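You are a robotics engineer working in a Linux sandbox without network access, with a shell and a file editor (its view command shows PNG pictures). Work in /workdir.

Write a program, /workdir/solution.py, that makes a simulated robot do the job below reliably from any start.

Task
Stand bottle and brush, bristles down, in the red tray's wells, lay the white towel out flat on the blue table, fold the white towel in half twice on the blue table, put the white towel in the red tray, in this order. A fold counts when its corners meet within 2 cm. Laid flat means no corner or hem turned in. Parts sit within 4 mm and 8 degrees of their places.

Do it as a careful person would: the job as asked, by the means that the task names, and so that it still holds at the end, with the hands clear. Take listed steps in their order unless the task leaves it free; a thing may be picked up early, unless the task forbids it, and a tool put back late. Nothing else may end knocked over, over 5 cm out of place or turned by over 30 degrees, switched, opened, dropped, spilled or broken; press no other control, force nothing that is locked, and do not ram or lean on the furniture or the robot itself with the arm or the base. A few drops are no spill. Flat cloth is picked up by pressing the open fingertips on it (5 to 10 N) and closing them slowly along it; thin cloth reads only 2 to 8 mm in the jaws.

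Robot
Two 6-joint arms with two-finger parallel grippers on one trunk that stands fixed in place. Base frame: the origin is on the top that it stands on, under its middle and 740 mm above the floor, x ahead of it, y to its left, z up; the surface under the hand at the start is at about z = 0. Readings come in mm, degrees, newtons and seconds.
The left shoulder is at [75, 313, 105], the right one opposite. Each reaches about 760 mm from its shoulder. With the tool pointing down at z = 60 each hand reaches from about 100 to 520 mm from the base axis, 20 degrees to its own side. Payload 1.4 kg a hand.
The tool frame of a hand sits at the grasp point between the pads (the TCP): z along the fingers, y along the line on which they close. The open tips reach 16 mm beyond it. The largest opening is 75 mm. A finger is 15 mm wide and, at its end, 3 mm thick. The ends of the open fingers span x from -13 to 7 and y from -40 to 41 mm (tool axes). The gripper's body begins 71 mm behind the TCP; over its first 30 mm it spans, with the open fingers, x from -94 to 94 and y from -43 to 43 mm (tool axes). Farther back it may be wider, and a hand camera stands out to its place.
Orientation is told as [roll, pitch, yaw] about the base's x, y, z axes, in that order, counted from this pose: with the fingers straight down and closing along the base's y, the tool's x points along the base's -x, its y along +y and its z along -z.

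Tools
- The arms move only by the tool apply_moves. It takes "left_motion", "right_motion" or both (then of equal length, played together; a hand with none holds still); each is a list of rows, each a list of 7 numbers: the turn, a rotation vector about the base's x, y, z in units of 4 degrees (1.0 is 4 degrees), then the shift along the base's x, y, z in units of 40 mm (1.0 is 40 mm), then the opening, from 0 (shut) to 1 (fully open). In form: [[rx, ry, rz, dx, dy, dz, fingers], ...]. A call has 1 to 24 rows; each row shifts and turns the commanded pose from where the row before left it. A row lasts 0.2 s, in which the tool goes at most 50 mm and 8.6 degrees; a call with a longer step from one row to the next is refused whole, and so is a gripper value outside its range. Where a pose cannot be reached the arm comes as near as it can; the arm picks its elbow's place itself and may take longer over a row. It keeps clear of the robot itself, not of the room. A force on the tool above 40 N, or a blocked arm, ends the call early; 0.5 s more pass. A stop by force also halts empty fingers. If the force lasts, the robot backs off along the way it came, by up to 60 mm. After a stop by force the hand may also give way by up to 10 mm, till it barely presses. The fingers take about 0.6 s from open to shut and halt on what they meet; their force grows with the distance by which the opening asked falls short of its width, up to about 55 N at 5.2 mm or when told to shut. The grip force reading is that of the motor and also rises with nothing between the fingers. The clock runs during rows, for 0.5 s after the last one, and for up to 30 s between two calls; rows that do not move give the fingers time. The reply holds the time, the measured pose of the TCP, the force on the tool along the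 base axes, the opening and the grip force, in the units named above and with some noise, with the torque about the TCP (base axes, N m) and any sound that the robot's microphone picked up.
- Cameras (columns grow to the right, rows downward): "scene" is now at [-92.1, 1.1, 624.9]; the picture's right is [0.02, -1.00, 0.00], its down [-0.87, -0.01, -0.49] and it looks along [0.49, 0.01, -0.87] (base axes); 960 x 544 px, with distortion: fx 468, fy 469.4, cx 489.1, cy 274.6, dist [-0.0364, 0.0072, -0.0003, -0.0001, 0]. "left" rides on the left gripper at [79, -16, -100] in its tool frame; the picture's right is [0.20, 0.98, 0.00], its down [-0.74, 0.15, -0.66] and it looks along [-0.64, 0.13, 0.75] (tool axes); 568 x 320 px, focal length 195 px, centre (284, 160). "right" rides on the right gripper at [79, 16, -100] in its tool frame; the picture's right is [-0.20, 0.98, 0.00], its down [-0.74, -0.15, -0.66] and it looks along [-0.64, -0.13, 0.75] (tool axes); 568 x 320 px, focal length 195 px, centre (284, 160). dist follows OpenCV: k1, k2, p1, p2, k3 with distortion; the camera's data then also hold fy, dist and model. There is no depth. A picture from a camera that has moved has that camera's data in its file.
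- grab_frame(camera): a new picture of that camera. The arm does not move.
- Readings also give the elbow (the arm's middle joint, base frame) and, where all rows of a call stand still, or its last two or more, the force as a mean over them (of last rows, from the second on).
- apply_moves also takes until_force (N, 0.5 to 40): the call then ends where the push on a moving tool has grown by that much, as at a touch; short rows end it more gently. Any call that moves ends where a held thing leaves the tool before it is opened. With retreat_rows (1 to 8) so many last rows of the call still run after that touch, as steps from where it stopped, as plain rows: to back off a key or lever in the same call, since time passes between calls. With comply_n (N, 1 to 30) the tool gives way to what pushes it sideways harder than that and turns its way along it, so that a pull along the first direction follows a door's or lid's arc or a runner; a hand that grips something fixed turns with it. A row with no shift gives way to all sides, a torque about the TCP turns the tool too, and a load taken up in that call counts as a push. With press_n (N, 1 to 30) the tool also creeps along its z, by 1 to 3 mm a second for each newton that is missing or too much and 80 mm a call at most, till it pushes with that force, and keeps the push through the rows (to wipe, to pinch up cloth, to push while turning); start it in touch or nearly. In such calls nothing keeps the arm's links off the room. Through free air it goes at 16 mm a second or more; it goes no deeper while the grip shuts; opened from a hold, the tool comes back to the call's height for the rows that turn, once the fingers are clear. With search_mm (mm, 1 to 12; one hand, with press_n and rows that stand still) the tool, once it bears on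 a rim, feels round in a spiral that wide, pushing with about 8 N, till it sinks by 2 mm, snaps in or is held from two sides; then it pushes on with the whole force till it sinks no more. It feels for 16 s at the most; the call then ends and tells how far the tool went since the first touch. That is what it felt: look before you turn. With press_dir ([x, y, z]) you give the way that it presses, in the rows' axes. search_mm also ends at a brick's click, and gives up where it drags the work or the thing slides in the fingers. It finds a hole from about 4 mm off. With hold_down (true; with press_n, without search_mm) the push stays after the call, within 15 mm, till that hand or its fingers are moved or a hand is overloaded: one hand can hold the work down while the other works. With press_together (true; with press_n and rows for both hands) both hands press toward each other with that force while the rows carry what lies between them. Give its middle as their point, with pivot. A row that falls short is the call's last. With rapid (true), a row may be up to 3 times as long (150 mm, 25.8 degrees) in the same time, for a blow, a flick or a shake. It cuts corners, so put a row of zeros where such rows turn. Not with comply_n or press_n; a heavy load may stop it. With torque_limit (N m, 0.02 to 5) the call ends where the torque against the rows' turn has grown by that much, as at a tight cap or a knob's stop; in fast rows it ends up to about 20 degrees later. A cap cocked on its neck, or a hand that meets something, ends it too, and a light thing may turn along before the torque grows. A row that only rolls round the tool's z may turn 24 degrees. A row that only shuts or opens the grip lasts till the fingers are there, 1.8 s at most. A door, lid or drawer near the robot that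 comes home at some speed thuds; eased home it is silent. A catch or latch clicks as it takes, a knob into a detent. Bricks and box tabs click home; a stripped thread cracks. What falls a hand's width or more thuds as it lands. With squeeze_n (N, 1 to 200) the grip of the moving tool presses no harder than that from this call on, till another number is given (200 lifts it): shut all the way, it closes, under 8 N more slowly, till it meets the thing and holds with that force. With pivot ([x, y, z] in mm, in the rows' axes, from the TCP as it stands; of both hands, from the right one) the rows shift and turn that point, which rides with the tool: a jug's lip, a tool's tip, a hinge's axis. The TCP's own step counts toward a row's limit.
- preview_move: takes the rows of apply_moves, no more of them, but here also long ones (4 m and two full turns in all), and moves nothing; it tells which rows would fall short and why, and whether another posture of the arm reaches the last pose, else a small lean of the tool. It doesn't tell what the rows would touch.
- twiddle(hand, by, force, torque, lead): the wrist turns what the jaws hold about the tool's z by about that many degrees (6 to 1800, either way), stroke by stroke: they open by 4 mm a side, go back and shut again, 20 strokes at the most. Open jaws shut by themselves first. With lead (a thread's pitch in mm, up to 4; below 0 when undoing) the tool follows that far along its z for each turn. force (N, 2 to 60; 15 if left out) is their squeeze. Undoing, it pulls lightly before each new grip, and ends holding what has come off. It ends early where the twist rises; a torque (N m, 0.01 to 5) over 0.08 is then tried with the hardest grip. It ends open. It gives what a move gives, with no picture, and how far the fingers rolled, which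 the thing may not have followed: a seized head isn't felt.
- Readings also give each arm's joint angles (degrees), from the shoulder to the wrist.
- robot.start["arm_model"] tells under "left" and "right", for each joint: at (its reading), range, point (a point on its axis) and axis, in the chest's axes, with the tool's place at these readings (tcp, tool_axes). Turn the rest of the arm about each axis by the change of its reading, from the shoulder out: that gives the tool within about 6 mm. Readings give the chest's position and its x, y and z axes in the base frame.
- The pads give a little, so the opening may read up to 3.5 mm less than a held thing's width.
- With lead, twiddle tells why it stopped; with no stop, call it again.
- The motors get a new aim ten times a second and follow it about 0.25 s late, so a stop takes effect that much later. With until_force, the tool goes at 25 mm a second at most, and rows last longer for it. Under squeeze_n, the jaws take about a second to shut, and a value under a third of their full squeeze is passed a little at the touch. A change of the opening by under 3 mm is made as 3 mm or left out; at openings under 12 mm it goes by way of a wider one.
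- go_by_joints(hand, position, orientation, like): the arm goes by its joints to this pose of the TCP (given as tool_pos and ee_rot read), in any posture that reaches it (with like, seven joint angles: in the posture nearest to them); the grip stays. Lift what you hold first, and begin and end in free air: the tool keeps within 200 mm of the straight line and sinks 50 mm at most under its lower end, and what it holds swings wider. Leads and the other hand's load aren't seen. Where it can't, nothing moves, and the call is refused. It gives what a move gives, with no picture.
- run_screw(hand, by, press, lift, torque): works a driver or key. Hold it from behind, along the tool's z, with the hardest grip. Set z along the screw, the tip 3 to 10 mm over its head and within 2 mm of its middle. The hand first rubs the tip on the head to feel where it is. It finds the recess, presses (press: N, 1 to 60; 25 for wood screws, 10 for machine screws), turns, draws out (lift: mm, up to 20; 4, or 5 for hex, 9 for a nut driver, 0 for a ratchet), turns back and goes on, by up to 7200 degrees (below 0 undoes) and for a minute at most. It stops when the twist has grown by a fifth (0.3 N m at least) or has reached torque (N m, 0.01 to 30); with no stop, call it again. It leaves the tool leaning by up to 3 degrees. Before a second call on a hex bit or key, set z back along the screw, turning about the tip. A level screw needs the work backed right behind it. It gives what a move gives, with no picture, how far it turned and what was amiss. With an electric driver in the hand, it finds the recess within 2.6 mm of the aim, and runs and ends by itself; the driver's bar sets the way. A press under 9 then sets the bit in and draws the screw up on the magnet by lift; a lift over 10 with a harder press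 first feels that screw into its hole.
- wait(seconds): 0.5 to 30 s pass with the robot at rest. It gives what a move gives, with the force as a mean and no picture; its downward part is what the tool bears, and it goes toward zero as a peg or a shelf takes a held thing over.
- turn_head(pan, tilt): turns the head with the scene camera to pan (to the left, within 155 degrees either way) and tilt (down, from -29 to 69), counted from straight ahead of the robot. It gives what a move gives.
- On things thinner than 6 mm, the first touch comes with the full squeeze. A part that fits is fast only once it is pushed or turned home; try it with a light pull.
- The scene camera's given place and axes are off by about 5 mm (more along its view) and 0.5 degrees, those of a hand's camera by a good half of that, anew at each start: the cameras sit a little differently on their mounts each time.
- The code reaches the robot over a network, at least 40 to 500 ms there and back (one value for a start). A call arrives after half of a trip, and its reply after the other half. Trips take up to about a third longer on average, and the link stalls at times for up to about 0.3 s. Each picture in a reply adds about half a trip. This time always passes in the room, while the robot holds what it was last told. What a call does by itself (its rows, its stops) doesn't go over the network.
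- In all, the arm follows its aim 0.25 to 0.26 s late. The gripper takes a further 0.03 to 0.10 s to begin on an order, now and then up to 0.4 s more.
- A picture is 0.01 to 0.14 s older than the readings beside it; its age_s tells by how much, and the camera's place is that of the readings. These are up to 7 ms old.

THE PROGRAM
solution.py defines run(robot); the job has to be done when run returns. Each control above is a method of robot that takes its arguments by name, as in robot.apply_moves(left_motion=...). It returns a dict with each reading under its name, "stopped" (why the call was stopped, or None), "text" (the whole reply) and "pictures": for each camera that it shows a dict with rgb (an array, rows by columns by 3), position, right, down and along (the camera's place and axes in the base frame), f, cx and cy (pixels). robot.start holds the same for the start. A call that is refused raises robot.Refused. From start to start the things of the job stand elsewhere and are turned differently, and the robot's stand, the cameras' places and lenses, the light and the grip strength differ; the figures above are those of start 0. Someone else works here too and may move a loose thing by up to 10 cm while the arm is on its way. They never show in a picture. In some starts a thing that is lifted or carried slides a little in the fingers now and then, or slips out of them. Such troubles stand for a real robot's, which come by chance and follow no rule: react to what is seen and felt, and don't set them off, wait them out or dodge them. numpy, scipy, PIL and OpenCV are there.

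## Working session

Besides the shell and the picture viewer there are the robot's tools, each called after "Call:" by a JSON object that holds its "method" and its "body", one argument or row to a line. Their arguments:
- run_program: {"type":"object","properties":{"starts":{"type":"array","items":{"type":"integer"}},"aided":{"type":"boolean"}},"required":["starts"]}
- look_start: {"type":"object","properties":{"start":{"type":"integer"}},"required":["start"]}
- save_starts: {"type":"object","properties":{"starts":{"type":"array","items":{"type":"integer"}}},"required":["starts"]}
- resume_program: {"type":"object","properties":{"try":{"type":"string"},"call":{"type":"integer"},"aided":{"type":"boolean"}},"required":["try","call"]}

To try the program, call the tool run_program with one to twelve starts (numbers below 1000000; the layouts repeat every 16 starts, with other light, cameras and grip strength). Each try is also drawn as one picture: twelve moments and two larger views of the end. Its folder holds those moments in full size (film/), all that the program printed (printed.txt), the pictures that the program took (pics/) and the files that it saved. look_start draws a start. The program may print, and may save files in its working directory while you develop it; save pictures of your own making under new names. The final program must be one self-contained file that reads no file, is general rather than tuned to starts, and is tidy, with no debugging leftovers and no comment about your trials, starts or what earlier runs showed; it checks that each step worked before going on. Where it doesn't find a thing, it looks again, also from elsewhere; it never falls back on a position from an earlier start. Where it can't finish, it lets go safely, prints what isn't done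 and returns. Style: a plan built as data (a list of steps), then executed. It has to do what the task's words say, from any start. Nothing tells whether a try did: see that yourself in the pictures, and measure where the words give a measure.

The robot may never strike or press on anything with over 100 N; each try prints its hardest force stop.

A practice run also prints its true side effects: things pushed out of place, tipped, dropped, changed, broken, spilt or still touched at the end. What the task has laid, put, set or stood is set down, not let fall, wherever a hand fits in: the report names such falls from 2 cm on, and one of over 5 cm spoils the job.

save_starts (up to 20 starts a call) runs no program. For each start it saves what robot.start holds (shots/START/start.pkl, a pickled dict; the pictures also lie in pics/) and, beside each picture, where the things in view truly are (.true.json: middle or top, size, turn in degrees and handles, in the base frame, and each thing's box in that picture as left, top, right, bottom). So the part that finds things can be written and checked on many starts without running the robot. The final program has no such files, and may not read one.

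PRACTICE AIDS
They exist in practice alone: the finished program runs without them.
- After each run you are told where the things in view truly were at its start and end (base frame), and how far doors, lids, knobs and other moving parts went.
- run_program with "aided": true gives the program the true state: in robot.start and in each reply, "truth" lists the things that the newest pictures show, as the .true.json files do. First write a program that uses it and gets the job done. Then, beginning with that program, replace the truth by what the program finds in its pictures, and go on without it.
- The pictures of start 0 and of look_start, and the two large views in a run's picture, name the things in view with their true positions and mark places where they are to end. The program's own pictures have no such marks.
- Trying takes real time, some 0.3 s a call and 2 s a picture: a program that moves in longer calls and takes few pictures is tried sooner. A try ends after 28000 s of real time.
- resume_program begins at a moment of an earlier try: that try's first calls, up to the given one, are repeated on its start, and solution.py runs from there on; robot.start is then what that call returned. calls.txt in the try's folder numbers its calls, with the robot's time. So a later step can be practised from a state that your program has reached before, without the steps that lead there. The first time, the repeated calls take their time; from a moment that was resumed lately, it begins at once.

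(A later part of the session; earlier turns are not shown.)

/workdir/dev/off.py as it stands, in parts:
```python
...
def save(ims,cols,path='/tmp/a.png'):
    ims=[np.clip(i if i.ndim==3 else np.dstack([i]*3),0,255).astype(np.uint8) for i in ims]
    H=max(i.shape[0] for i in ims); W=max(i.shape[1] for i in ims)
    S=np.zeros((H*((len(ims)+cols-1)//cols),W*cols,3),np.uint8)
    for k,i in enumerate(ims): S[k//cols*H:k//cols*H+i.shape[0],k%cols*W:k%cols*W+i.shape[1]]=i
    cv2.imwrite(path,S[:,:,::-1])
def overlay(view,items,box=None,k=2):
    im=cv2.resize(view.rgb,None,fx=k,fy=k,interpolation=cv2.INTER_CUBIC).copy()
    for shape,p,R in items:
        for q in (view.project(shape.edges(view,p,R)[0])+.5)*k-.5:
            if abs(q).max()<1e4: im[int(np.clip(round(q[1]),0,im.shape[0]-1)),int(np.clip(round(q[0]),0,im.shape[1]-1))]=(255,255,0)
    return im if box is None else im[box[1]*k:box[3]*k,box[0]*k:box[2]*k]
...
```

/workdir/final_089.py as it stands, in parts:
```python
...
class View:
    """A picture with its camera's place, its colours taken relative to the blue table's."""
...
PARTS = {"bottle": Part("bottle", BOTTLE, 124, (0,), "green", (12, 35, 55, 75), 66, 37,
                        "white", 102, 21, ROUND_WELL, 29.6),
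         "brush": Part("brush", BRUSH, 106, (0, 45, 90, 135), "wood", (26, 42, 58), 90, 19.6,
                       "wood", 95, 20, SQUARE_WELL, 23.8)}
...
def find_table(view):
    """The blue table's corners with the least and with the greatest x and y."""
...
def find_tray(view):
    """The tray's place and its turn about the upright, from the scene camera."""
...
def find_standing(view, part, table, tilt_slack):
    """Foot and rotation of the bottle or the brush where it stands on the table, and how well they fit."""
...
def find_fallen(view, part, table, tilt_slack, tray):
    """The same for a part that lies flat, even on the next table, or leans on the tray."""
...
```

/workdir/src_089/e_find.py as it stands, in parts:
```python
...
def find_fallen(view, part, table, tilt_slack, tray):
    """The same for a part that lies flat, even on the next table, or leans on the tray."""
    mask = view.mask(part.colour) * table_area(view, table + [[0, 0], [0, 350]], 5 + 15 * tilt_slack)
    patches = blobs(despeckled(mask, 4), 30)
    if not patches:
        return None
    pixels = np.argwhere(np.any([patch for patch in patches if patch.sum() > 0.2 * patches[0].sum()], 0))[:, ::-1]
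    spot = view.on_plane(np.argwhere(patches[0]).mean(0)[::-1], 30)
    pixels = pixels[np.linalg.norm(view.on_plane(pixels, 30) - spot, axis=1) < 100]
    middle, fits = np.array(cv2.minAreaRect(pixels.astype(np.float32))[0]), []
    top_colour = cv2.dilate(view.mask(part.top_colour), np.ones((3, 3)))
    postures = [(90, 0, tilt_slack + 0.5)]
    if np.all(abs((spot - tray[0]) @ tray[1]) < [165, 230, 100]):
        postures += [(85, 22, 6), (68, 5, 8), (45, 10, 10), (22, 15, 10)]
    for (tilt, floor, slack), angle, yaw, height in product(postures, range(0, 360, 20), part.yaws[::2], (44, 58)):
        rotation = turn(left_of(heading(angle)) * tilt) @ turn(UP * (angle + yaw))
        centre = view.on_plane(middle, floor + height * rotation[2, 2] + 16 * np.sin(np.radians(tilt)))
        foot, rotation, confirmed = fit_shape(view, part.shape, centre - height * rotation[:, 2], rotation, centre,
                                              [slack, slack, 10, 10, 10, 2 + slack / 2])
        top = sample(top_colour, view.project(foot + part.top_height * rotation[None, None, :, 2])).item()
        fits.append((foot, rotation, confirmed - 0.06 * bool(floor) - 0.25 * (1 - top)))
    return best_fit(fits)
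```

View /tmp/a261.png

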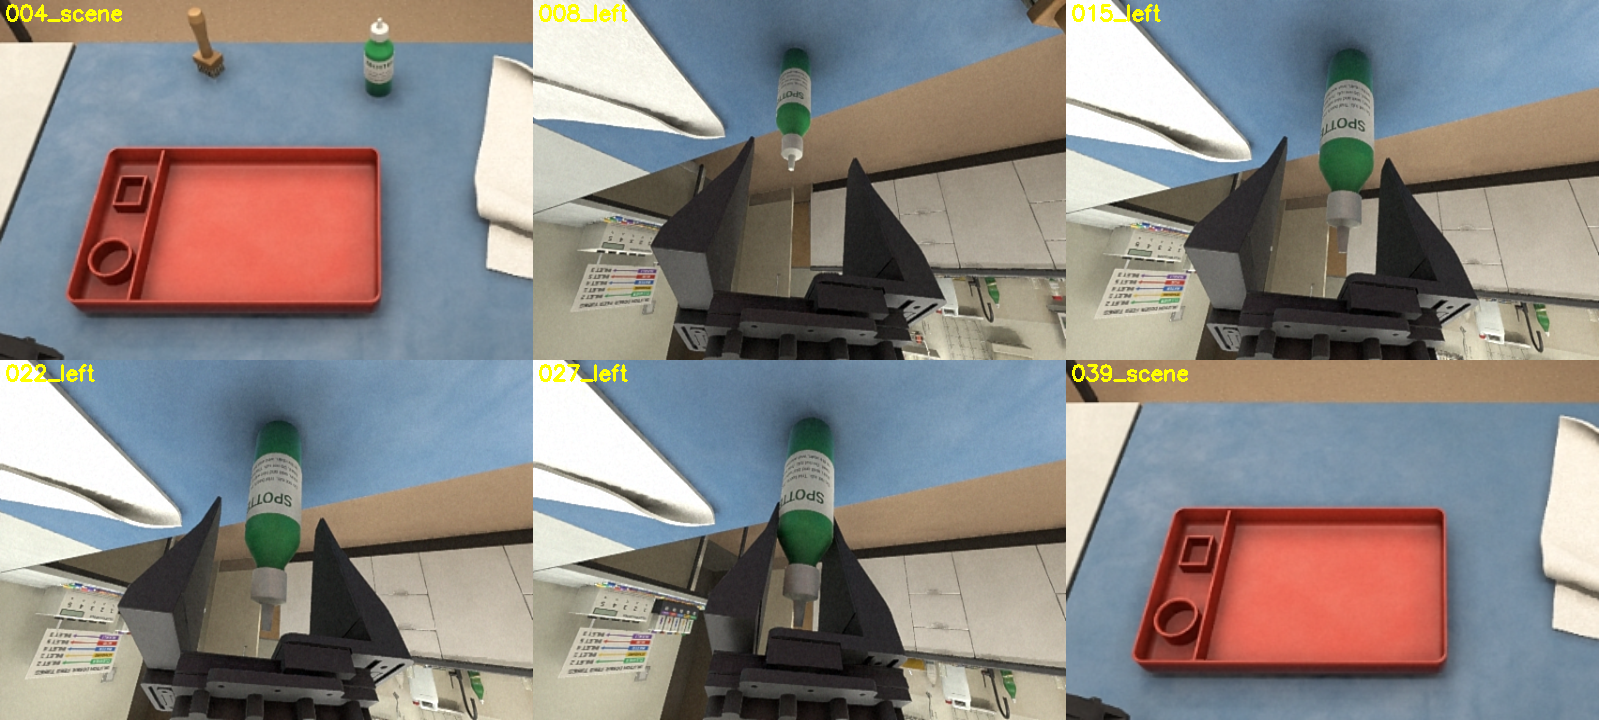

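View /tmp/a263.png

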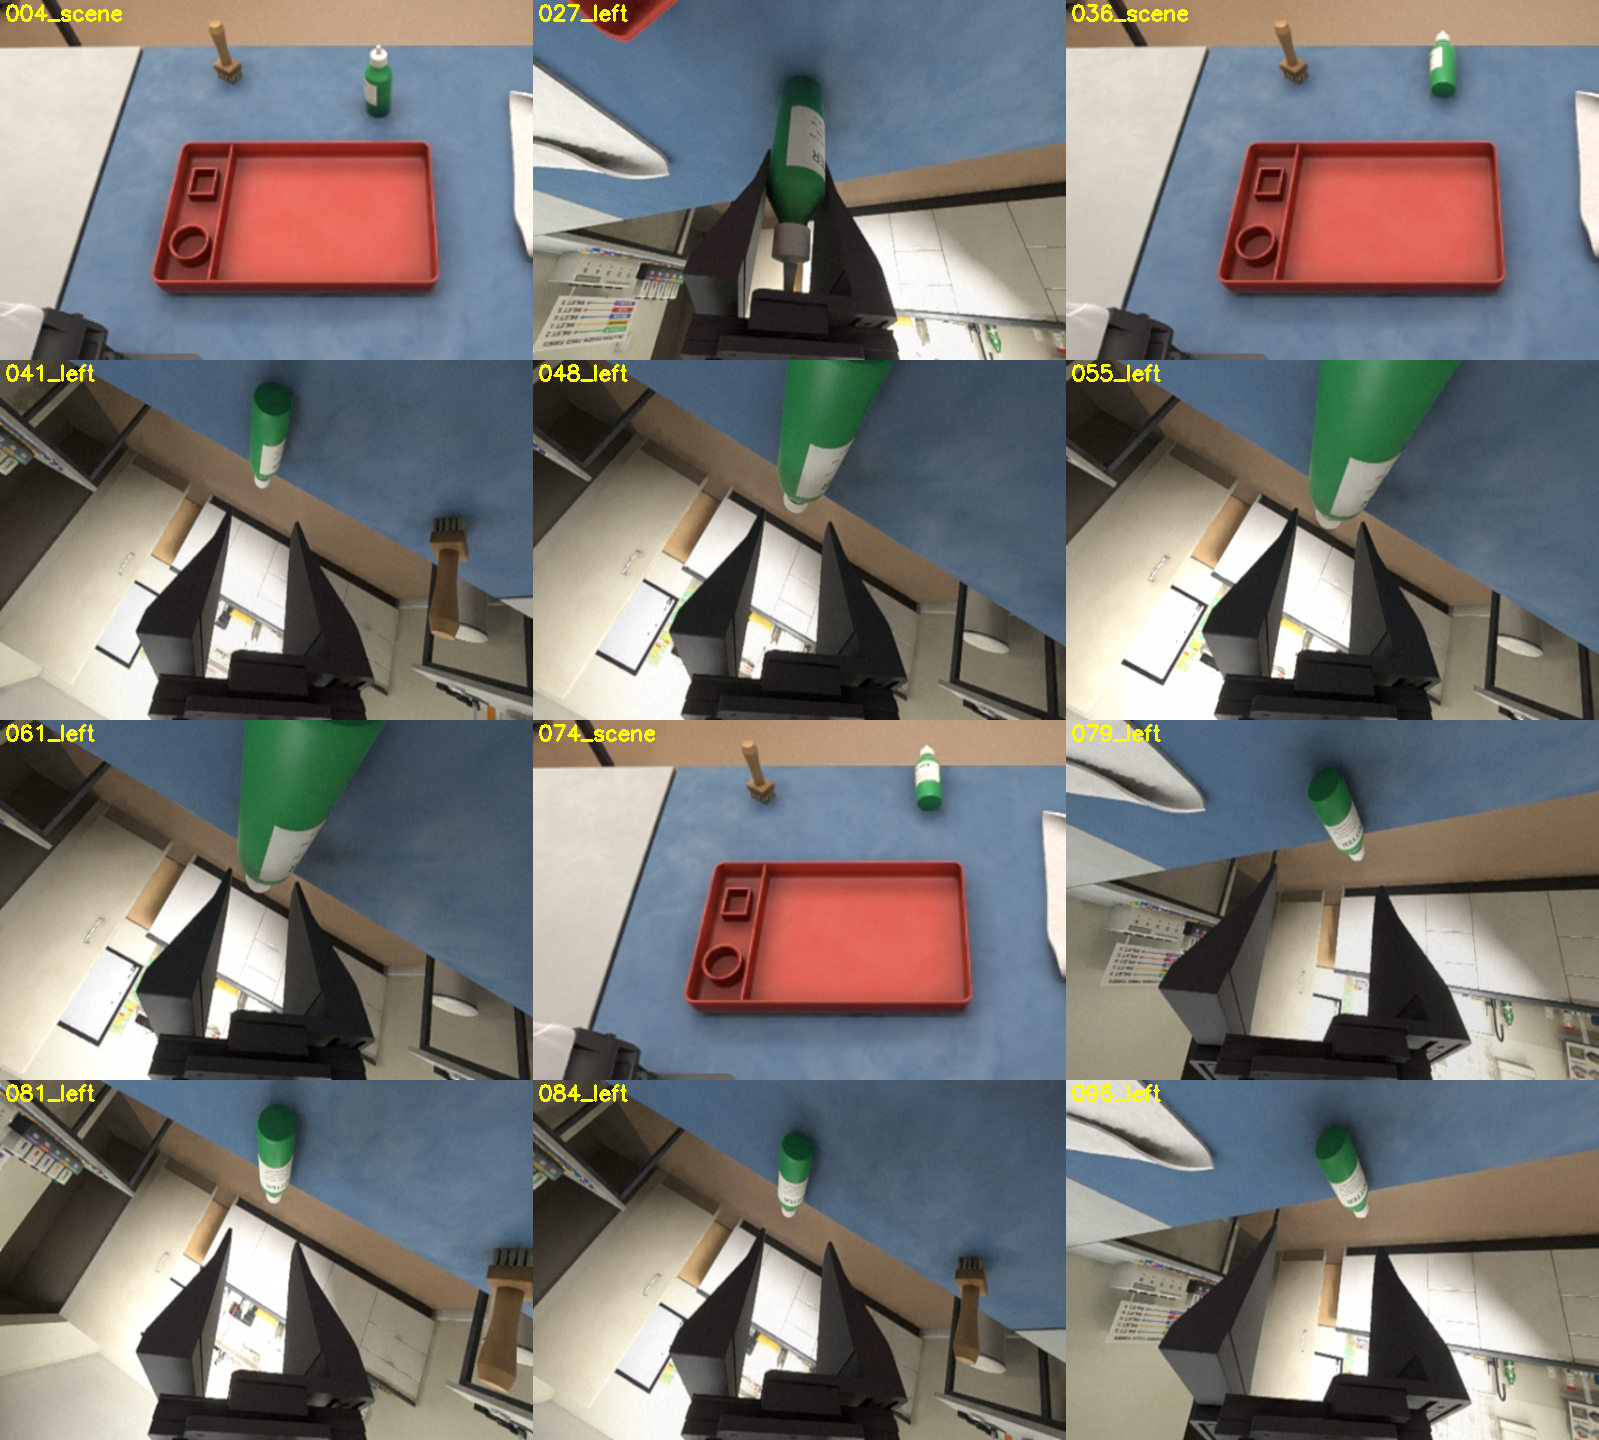

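View /tmp/a260.png

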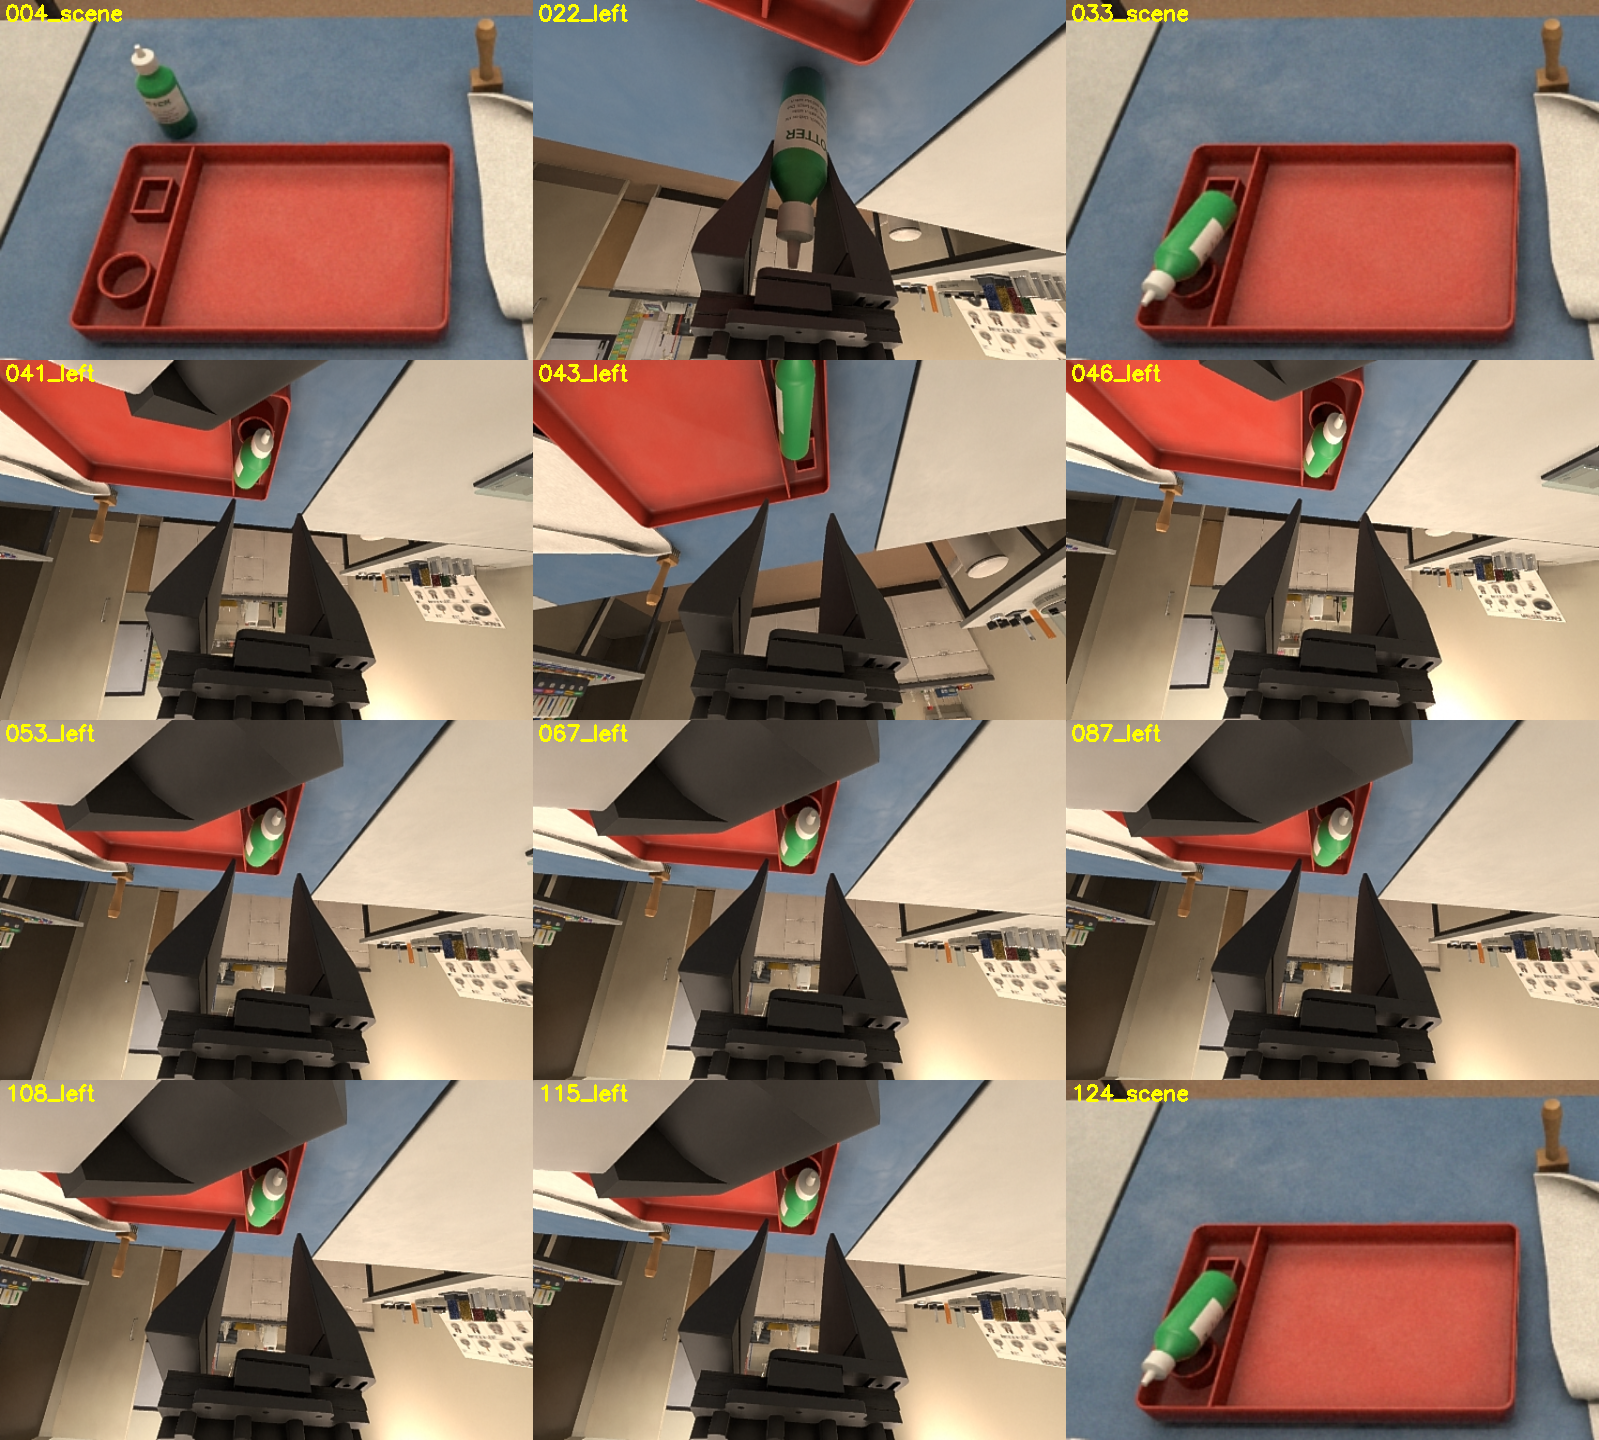

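```bash
cd /workdir; for f in runs/0[4-8]*/printed.txt; do if grep -q "stand the b.*:" $f; then echo "$(dirname $f | sed 's/runs\///') $(grep -c 'stand the b[a-z]* in its well:' $f) $(grep -q 'Not done: stand' $f && echo FAIL || echo ok) | $(grep 'stand the b[a-z]* in its well:' $f | sed 's/stand the \(b[a-z]*\) in its well: /\1:/' | uniq | head -3 | tr '\n' ';' | cut -c1-170)"; fi; done; cat dev/pres.py; cat dev/p4.py
```

```text
044_start82 1 ok | bottle:the bottle was stopped on its way;
044_start86 5 FAIL | bottle:the bottle was stopped on its way;bottle:the bottle is not to be seen;
047_start111 5 FAIL | brush:the brush does not go into its well;brush:the brush is not to be seen;
047_start96 1 ok | bottle:the bottle was stopped on its way;
048_start113 5 FAIL | brush:the tray is not where it was;brush:the brush is no longer there;
048_start118 4 ok | bottle:the bottle was stopped on its way;
048_start121 5 FAIL | brush:the brush was stopped on its way;brush:the brush is not to be seen;
048_start123 2 ok | bottle:the bottle was stopped on its way;
048_start126 5 FAIL | bottle:the bottle was stopped on its way;bottle:the bottle is not to be seen;
049_start113 1 ok | brush:the tray is not where it was;
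050_start207 8 FAIL | bottle:the bottle has slipped in the fingers;bottle:the bottle is not to be seen;
051_start203 1 ok | bottle:the bottle was stopped on its way;
051_start205 8 FAIL | bottle:the bottle has slipped in the fingers;bottle:the bottle is not to be seen;
051_start210 8 FAIL | bottle:the bottle has slipped in the fingers;bottle:the bottle is not to be seen;
052_start121 8 FAIL | bottle:the bottle is not in the fingers;bottle:the bottle is not to be seen;
052_start126 8 FAIL | bottle:the bottle is not in the fingers;bottle:the bottle is not to be seen;
052_start5 1 ok | bottle:the bottle is not in the fingers;
055_start121 1 ok | bottle:the bottle is not in the fingers;
056_start205 2 FAIL | bottle:the bottle does not hang straight;bottle:the bottle is not where it should be;
057_start210 2 FAIL | bottle:the bottle is no longer there;bottle:the bottle is not where it should be;
058_start113 2 FAIL | brush:the brush is no longer there;
059_start111 2 FAIL | brush:the brush is not where it should be;brush:the brush is no longer there;
060_start121 2 FAIL | brush:the brush is no longer there;brush:the brush is not where it should be;
062_start113 3 FAIL | brush:an arm was stopped on its way;
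063_start111 2 FAIL | brush:no hand fits to the brush;
065_start111 2 FAIL | brush:no hand fits to the brush;
067_start121 2 FAIL | brush:the brush is no longer there;
068_start121 1 ok | bottle:an arm was stopped on its way;
069_start205 2 FAIL | bottle:the bottle is not where it should be;bottle:the bottle is not in the fingers;
070_start126 2 FAIL | bottle:an arm was stopped on its way;
080_start178 8 FAIL | bottle:the tray is not where it was;
080_start179 1 ok | bottle:the bottle is not where it should be;
080_start191 1 ok | bottle:the bottle is not in the fingers;
083_start164 1 ok | bottle:the bottle is not in the fingers;
083_start200 1 ok | bottle:the bottle is not in the fingers;
085_start239 2 ok | bottle:the bottle is not in the fingers;bottle:an arm was stopped on its way;
087_start241 2 ok | bottle:the bottle is not in the fingers;
087_start246 4 ok | bottle:the bottle is not in the fingers;bottle:an arm was stopped on its way;bottle:the bottle is not in the fingers;
087_start250 1 ok | bottle:the bottle is not in the fingers;
087_start251 1 ok | bottle:the bottle is not in the fingers;
088_start29 1 ok | bottle:the bottle is not in the fingers;
089_start260 8 FAIL | bottle:the bottle is not in the fingers;bottle:the left hand cannot reach [133. 312. 185.];bottle:the bottle is not in the fingers;
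089_start261 8 FAIL | bottle:the bottle is not in the fingers;bottle:the bottle is not to be seen;
089_start263 8 FAIL | bottle:the bottle is not in the fingers;bottle:an arm was stopped on its way;bottle:the bottle is no longer there;

_cinit=Cell.__init__
def _cinit2(self,robot):
    pics=robot.start.setdefault('pictures',{})
    for h in HANDS:
        if h not in pics: pics[h]=robot.grab_frame(camera=h)['pictures'][h]
    _cinit(self,robot)
Cell.__init__=_cinit2
```

```bash
cd /workdir; cat > solution.py <<'E'
def run(robot):
    s=robot.start
    print({k:v for k,v in s.items() if k.startswith('left_') or k in('stopped','clock')})
    for i in range(5):
        r=robot.grab_frame(camera='left' if i%2==0 else 'scene')
        t=r.get('truth'); t=t if isinstance(t,list) or t is None else t['things']
        print(r.get('clock'),[(x['name'],x['centre'],x.get('tilt')) for x in t if 'bottle' in x['name'] or 'brush' in x['name']])
E
```

```text
(no output)
```

Call:
{"method": "resume_program", "body": {
  "try": "089_start261",
  "call": 26,
  "aided": true
}}

```text
start 261: the program ran to its end; ended at 44 s after 5 calls; force stops 0; side effects: kit bottle on the floor; kit brush on the floor; picture: runs/090_start261/film.png
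truly, at the start (base frame, mm): green spotter bottle middle [493.0, -15.0, 62.0], turned -85.0 degrees; tamping brush middle [527.0, 221.0, 53.0], turned -32.0 degrees; white towel middle [319.0, -284.0, 9.0], its own corners [[321.0, -377.0, 9.0], [538.0, -178.0, 18.0], [219.0, -135.0, 3.0], [147.0, -416.0, 3.0]], 67% lying open; blue table top [265.0, -40.0, 0.0], turned -90.0 degrees; red tray top [265.0, 118.0, 4.0], turned 90.0 degrees; red tray middle [265.0, 150.0, 18.0], turned 90.0 degrees; red carpet disc middle [291.0, -620.0, 24.0], turned 90.0 degrees; blue carpet disc middle [237.0, -620.0, 24.0], turned 90.0 degrees; disc stand middle [210.0, -620.0, 9.0], turned 90.0 degrees; green carpet disc middle [183.0, -620.0, 24.0], turned 90.0 degrees; yellow carpet disc middle [129.0, -620.0, 24.0], turned 90.0 degrees; collecting vial middle [300.0, -715.0, 28.0], turned 90.0 degrees
truly, at the end (base frame, mm): white towel middle [319.0, -284.0, 9.0], its own corners [[321.0, -377.0, 9.0], [538.0, -178.0, 18.0], [219.0, -135.0, 3.0], [147.0, -416.0, 3.0]], 67% lying open; blue table top [265.0, -40.0, 0.0], turned -90.0 degrees; red tray top [265.0, 117.0, 4.0], turned 90.0 degrees; white extractor lid middle [65.0, -795.0, 21.0], turned 90.0 degrees; red tray middle [265.0, 150.0, 18.0], turned 90.0 degrees; leaflet middle [-109.0, -920.0, 133.0], turned 90.0 degrees; collecting vial middle [196.0, -715.0, 28.0], turned 90.0 degrees; green carpet disc middle [183.0, -620.0, 24.0], turned 90.0 degrees; collecting vial middle [248.0, -715.0, 28.0], turned 90.0 degrees; residue extractor middle [222.0, -910.0, 46.0], turned 90.0 degrees; disc stand middle [210.0, -620.0, 9.0], turned 90.0 degrees; blue carpet disc middle [237.0, -620.0, 24.0], turned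 90.0 degrees; collecting vial middle [300.0, -715.0, 28.0], turned 90.0 degrees; red carpet disc middle [291.0, -620.0, 24.0], turned 90.0 degrees
{'stopped': 'stopped in row 7 (left hand): the held thing left the tool; the commanded pose is now the measured one', 'clock': 41.4, 'left_tool_pos': [359.1, 133.4, 166.2], 'left_ee_rot': [-4.0, -28.3, -35.3], 'left_contact_force': [-0.4, -0.9, -0.7], 'left_wrist_torque': [-0.01, 0.0, 0.02], 'left_opening': 0.0, 'left_finger_force': 46.2, 'left_joint angles': [26.1, -0.1, 0.0, 97.0, 55.6, 81.7, -8.2], 'left_elbow': [78.0, 291.0, 368.9]}
None [('green spotter bottle', [662.0, 208.0, -314.0], 31), ('tamping brush', [701.0, 284.0, -240.0], 124)]
None [('green spotter bottle', [677.0, 199.0, -721.0], 90), ('tamping brush', [1061.0, 216.0, -690.0], 67)]
None [('green spotter bottle', [677.0, 199.0, -721.0], 90)]
None [('green spotter bottle', [677.0, 199.0, -721.0], 90)]
None [('green spotter bottle', [677.0, 199.0, -721.0], 90)]
```

```bash
cd /workdir; cp final_089.py solution.py; cat > /tmp/t1.py <<'E'
exec(open('dev/off.py').read())
def load(d,n):
    p=json.load(open(f'{d}/pics/{n}.json')); p['rgb']=cv2.imread(f'{d}/pics/{n}.png')[:,:,::-1]; return View(p)
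d='runs/089_start263'
v=load(d,'074_scene'); table=find_table(v); tray=find_tray(v); print(table)
part=PARTS['bottle']
bf=best_fit
def best_fit(fits,least=0.45): return bf(fits,-1)
ims=[]
import time
for n in ['036_scene','074_scene','091_scene','041_left','079_left','081_left','084_left','096_left','107_left','117_left','138_left','143_left']:
    v=load(d,n); s=.3 if 'scene' in n else 3.0
    t=time.time(); st=find_standing(v,part,table,s); f=find_fallen(v,part,table,s,tray)
    print(n,st and (st[0],round(st[2],2)),f and (f[0],f[1][:,2]*100,round(f[2],2)),round(time.time()-t,1))
    if 'left' in n:
        im=overlay(v,[(part.shape,f[0],f[1])] if f else [],(200,0,380,130),3); ims.append(im)
save(ims,3)
E
python3 /tmp/t1.py
```

```text
[[   0. -568.]
 [ 584.  370.]]
036_scene (array([495.6,  -3.5,  -0.5]), 0.63) (array([478.9,  -3.8,  16.7]), array([100. ,   1.2,   0. ]), 0.87) 0.6
074_scene (array([508.5, -30.7,  -0.1]), 0.53) (array([442.8, -54.4,  15.8]), array([94.5, 32.8, -0. ]), 0.39) 0.6
091_scene (array([508.6, -30.7,  -0.1]), 0.53) (array([442.9, -54.6,  15.8]), array([94.4, 33.1, -0. ]), 0.39) 0.6
041_left (array([495.3,  -4.8,   2.5]), 0.3) (array([475.1,  -1.7,  25.1]), array([100. ,  -1.1,  -2.1]), 0.78) 0.6
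079_left (array([511.6, -42.2,   0.3]), 0.19) (array([449. , -36.5,  21.8]), array([99.9, -1. , -3.1]), 0.29) 0.6
081_left (array([513.6, -33.1,   2.5]), 0.28) (array([457. , -29.5,  20.8]), array([99.9, -4. , -1.5]), 0.46) 0.6
084_left (array([512.5, -34.7,   1.2]), 0.32) (array([455.8, -31.4,  18.4]), array([99.9, -3.3, -2.3]), 0.34) 0.6
096_left (array([512.2, -40.4,   0.1]), 0.19) (array([449.2, -31.6,  22.2]), array([99.7, -6.8, -2.3]), 0.34) 0.6
107_left (array([512. , -40.9,   0.3]), 0.19) (array([448.9, -34. ,  22. ]), array([99.9, -3.4, -2.1]), 0.31) 0.7
117_left (array([511.3, -40.7,   0.2]), 0.19) (array([448.2, -34. ,  21.6]), array([99.9, -3.6, -1.7]), 0.32) 0.6
138_left (array([511.1, -40.7,   0.2]), 0.19) (array([473.5, -35.9,  21.6]), array([100. ,   0.8,  -1.5]), 0.34) 0.6
143_left (array([514.9, -34.5,   0.4]), 0.31) (array([454.3, -31.7,  20.4]), array([100. ,  -1.5,  -2. ]), 0.34) 0.6
```

View /tmp/a.png

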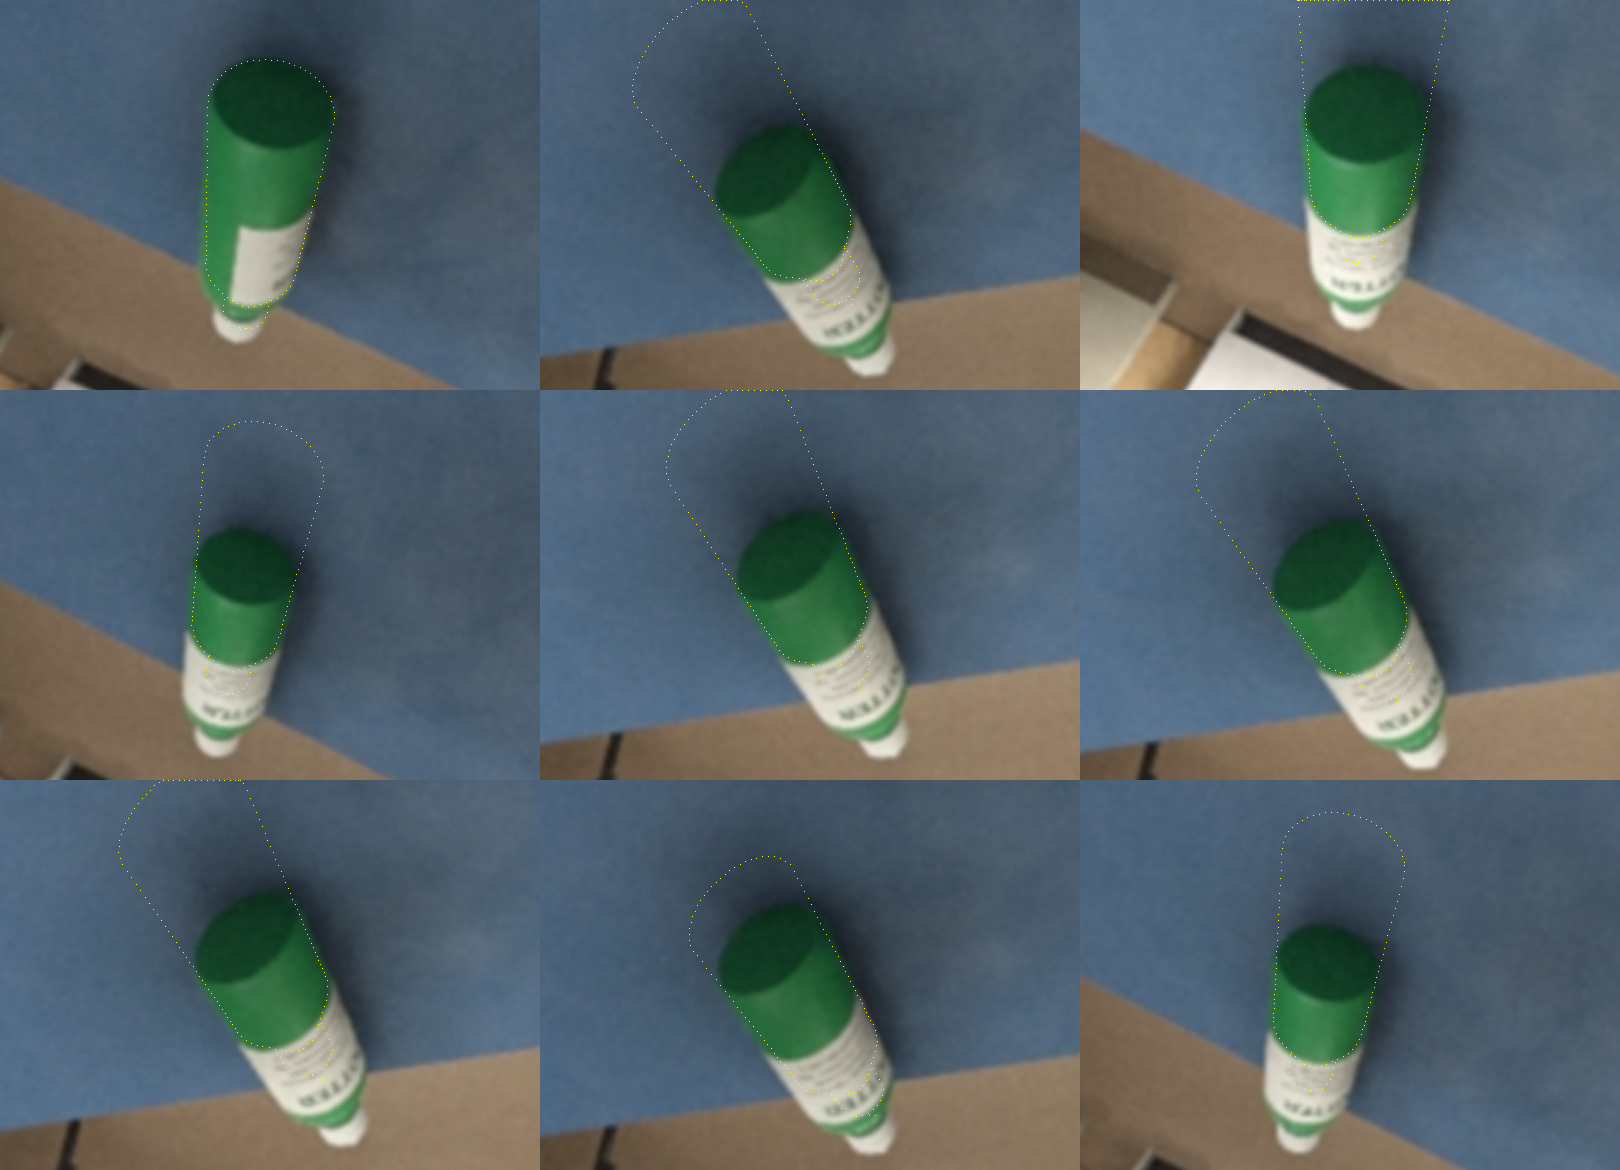

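```bash
cd /workdir; sed -i 's/part.yaws\[::2\], (44, 58)):/part.yaws[::2],\n                                                            (14, 30, 44, 58)):/' src/e_find.py; tail -9 src/e_find.py; python3 /tmp/t1.py; cat dev/fallen3.py | head -40
```

```text
    for (tilt, floor, slack), angle, yaw, height in product(postures, range(0, 360, 20), part.yaws[::2],
                                                            (14, 30, 44, 58)):
        rotation = turn(left_of(heading(angle)) * tilt) @ turn(UP * (angle + yaw))
        centre = view.on_plane(middle, floor + height * rotation[2, 2] + 16 * np.sin(np.radians(tilt)))
        foot, rotation, confirmed = fit_shape(view, part.shape, centre - height * rotation[:, 2], rotation, centre,
                                              [slack, slack, 10, 10, 10, 2 + slack / 2])
        top = sample(top_colour, view.project(foot + part.top_height * rotation[None, None, :, 2])).item()
        fits.append((foot, rotation, confirmed - 0.06 * bool(floor) - 0.25 * (1 - top)))
    return best_fit(fits)
[[   0. -568.]
 [ 584.  370.]]
036_scene (array([495.6,  -3.5,  -0.5]), 0.63) (array([481.2,  -3.5,  15.2]), array([100. ,   0.4,  -0.1]), 0.88) 1.0
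074_scene (array([508.5, -30.7,  -0.1]), 0.53) (array([493.6, -32.2,  16.4]), array([100. ,   2. ,   0.1]), 0.86) 1.0
091_scene (array([508.6, -30.7,  -0.1]), 0.53) (array([493.7, -32.2,  16.4]), array([100. ,   2. ,   0.1]), 0.86) 1.0
041_left (array([495.3,  -4.8,   2.5]), 0.3) (array([475.1,  -1.7,  25.1]), array([100. ,  -1.1,  -2.1]), 0.78) 1.2
079_left (array([511.6, -42.2,   0.3]), 0.19) (array([490.1, -35.3,  23.7]), array([100. ,  -0.6,  -1.6]), 0.64) 1.2
081_left (array([513.6, -33.1,   2.5]), 0.28) (array([492. , -28.9,  24.2]), array([99.8, -3.6,  4.4]), 0.71) 1.2
084_left (array([512.5, -34.7,   1.2]), 0.32) (array([493.1, -30.8,  21.7]), array([99.8, -5.6,  1.6]), 0.66) 1.1
096_left (array([512.2, -40.4,   0.1]), 0.19) (array([490.8, -34.3,  23.1]), array([100. ,  -0.1,  -1.9]), 0.65) 1.1
107_left (array([512. , -40.9,   0.3]), 0.19) (array([490.1, -33.4,  23.7]), array([99.7, -7.5,  1. ]), 0.65) 1.1
117_left (array([511.3, -40.7,   0.2]), 0.19) (array([489.7, -33.5,  23.7]), array([99.7, -7.7,  0.3]), 0.64) 1.1
138_left (array([511.1, -40.7,   0.2]), 0.19) (array([490.1, -34.7,  23.2]), array([100. ,  -0.9,  -2.2]), 0.66) 1.1
143_left (array([514.9, -34.5,   0.4]), 0.31) (array([495.4, -31.3,  20.5]), array([99.8, -5.2,  3.4]), 0.67) 1.1
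exec(open('/workdir/dev/off.py').read())
import time
ims=[]
for d,ks in (('054_start126',('000_scene','001_left','002_left','003_left')),):
    L=logged(glob.glob('/workdir/runs/'+d[:4]+'*')[0]); v=View(L['000_scene'][0]); table=find_table(v); tray=find_tray(v)
    for k in ks:
        p,n,t=L[k]; v=View(p); sl=0.3 if "scene" in k else 3.0
        f=find_fallen(v,PARTS['bottle'],table,sl,tray); print(k,f and (f[0],f[1][:,2]*100,round(f[2],2)))
        if 'left' in k: ims.append(overlay(v,[(BOTTLE,f[0],f[1])] if f else [],k=1))
L=logged('/workdir/runs/048_start113'); 
for k in [k for k in L if 'left' in k][:1]: ims.append(View(L[k][0]).rgb)
save(ims,2)
```

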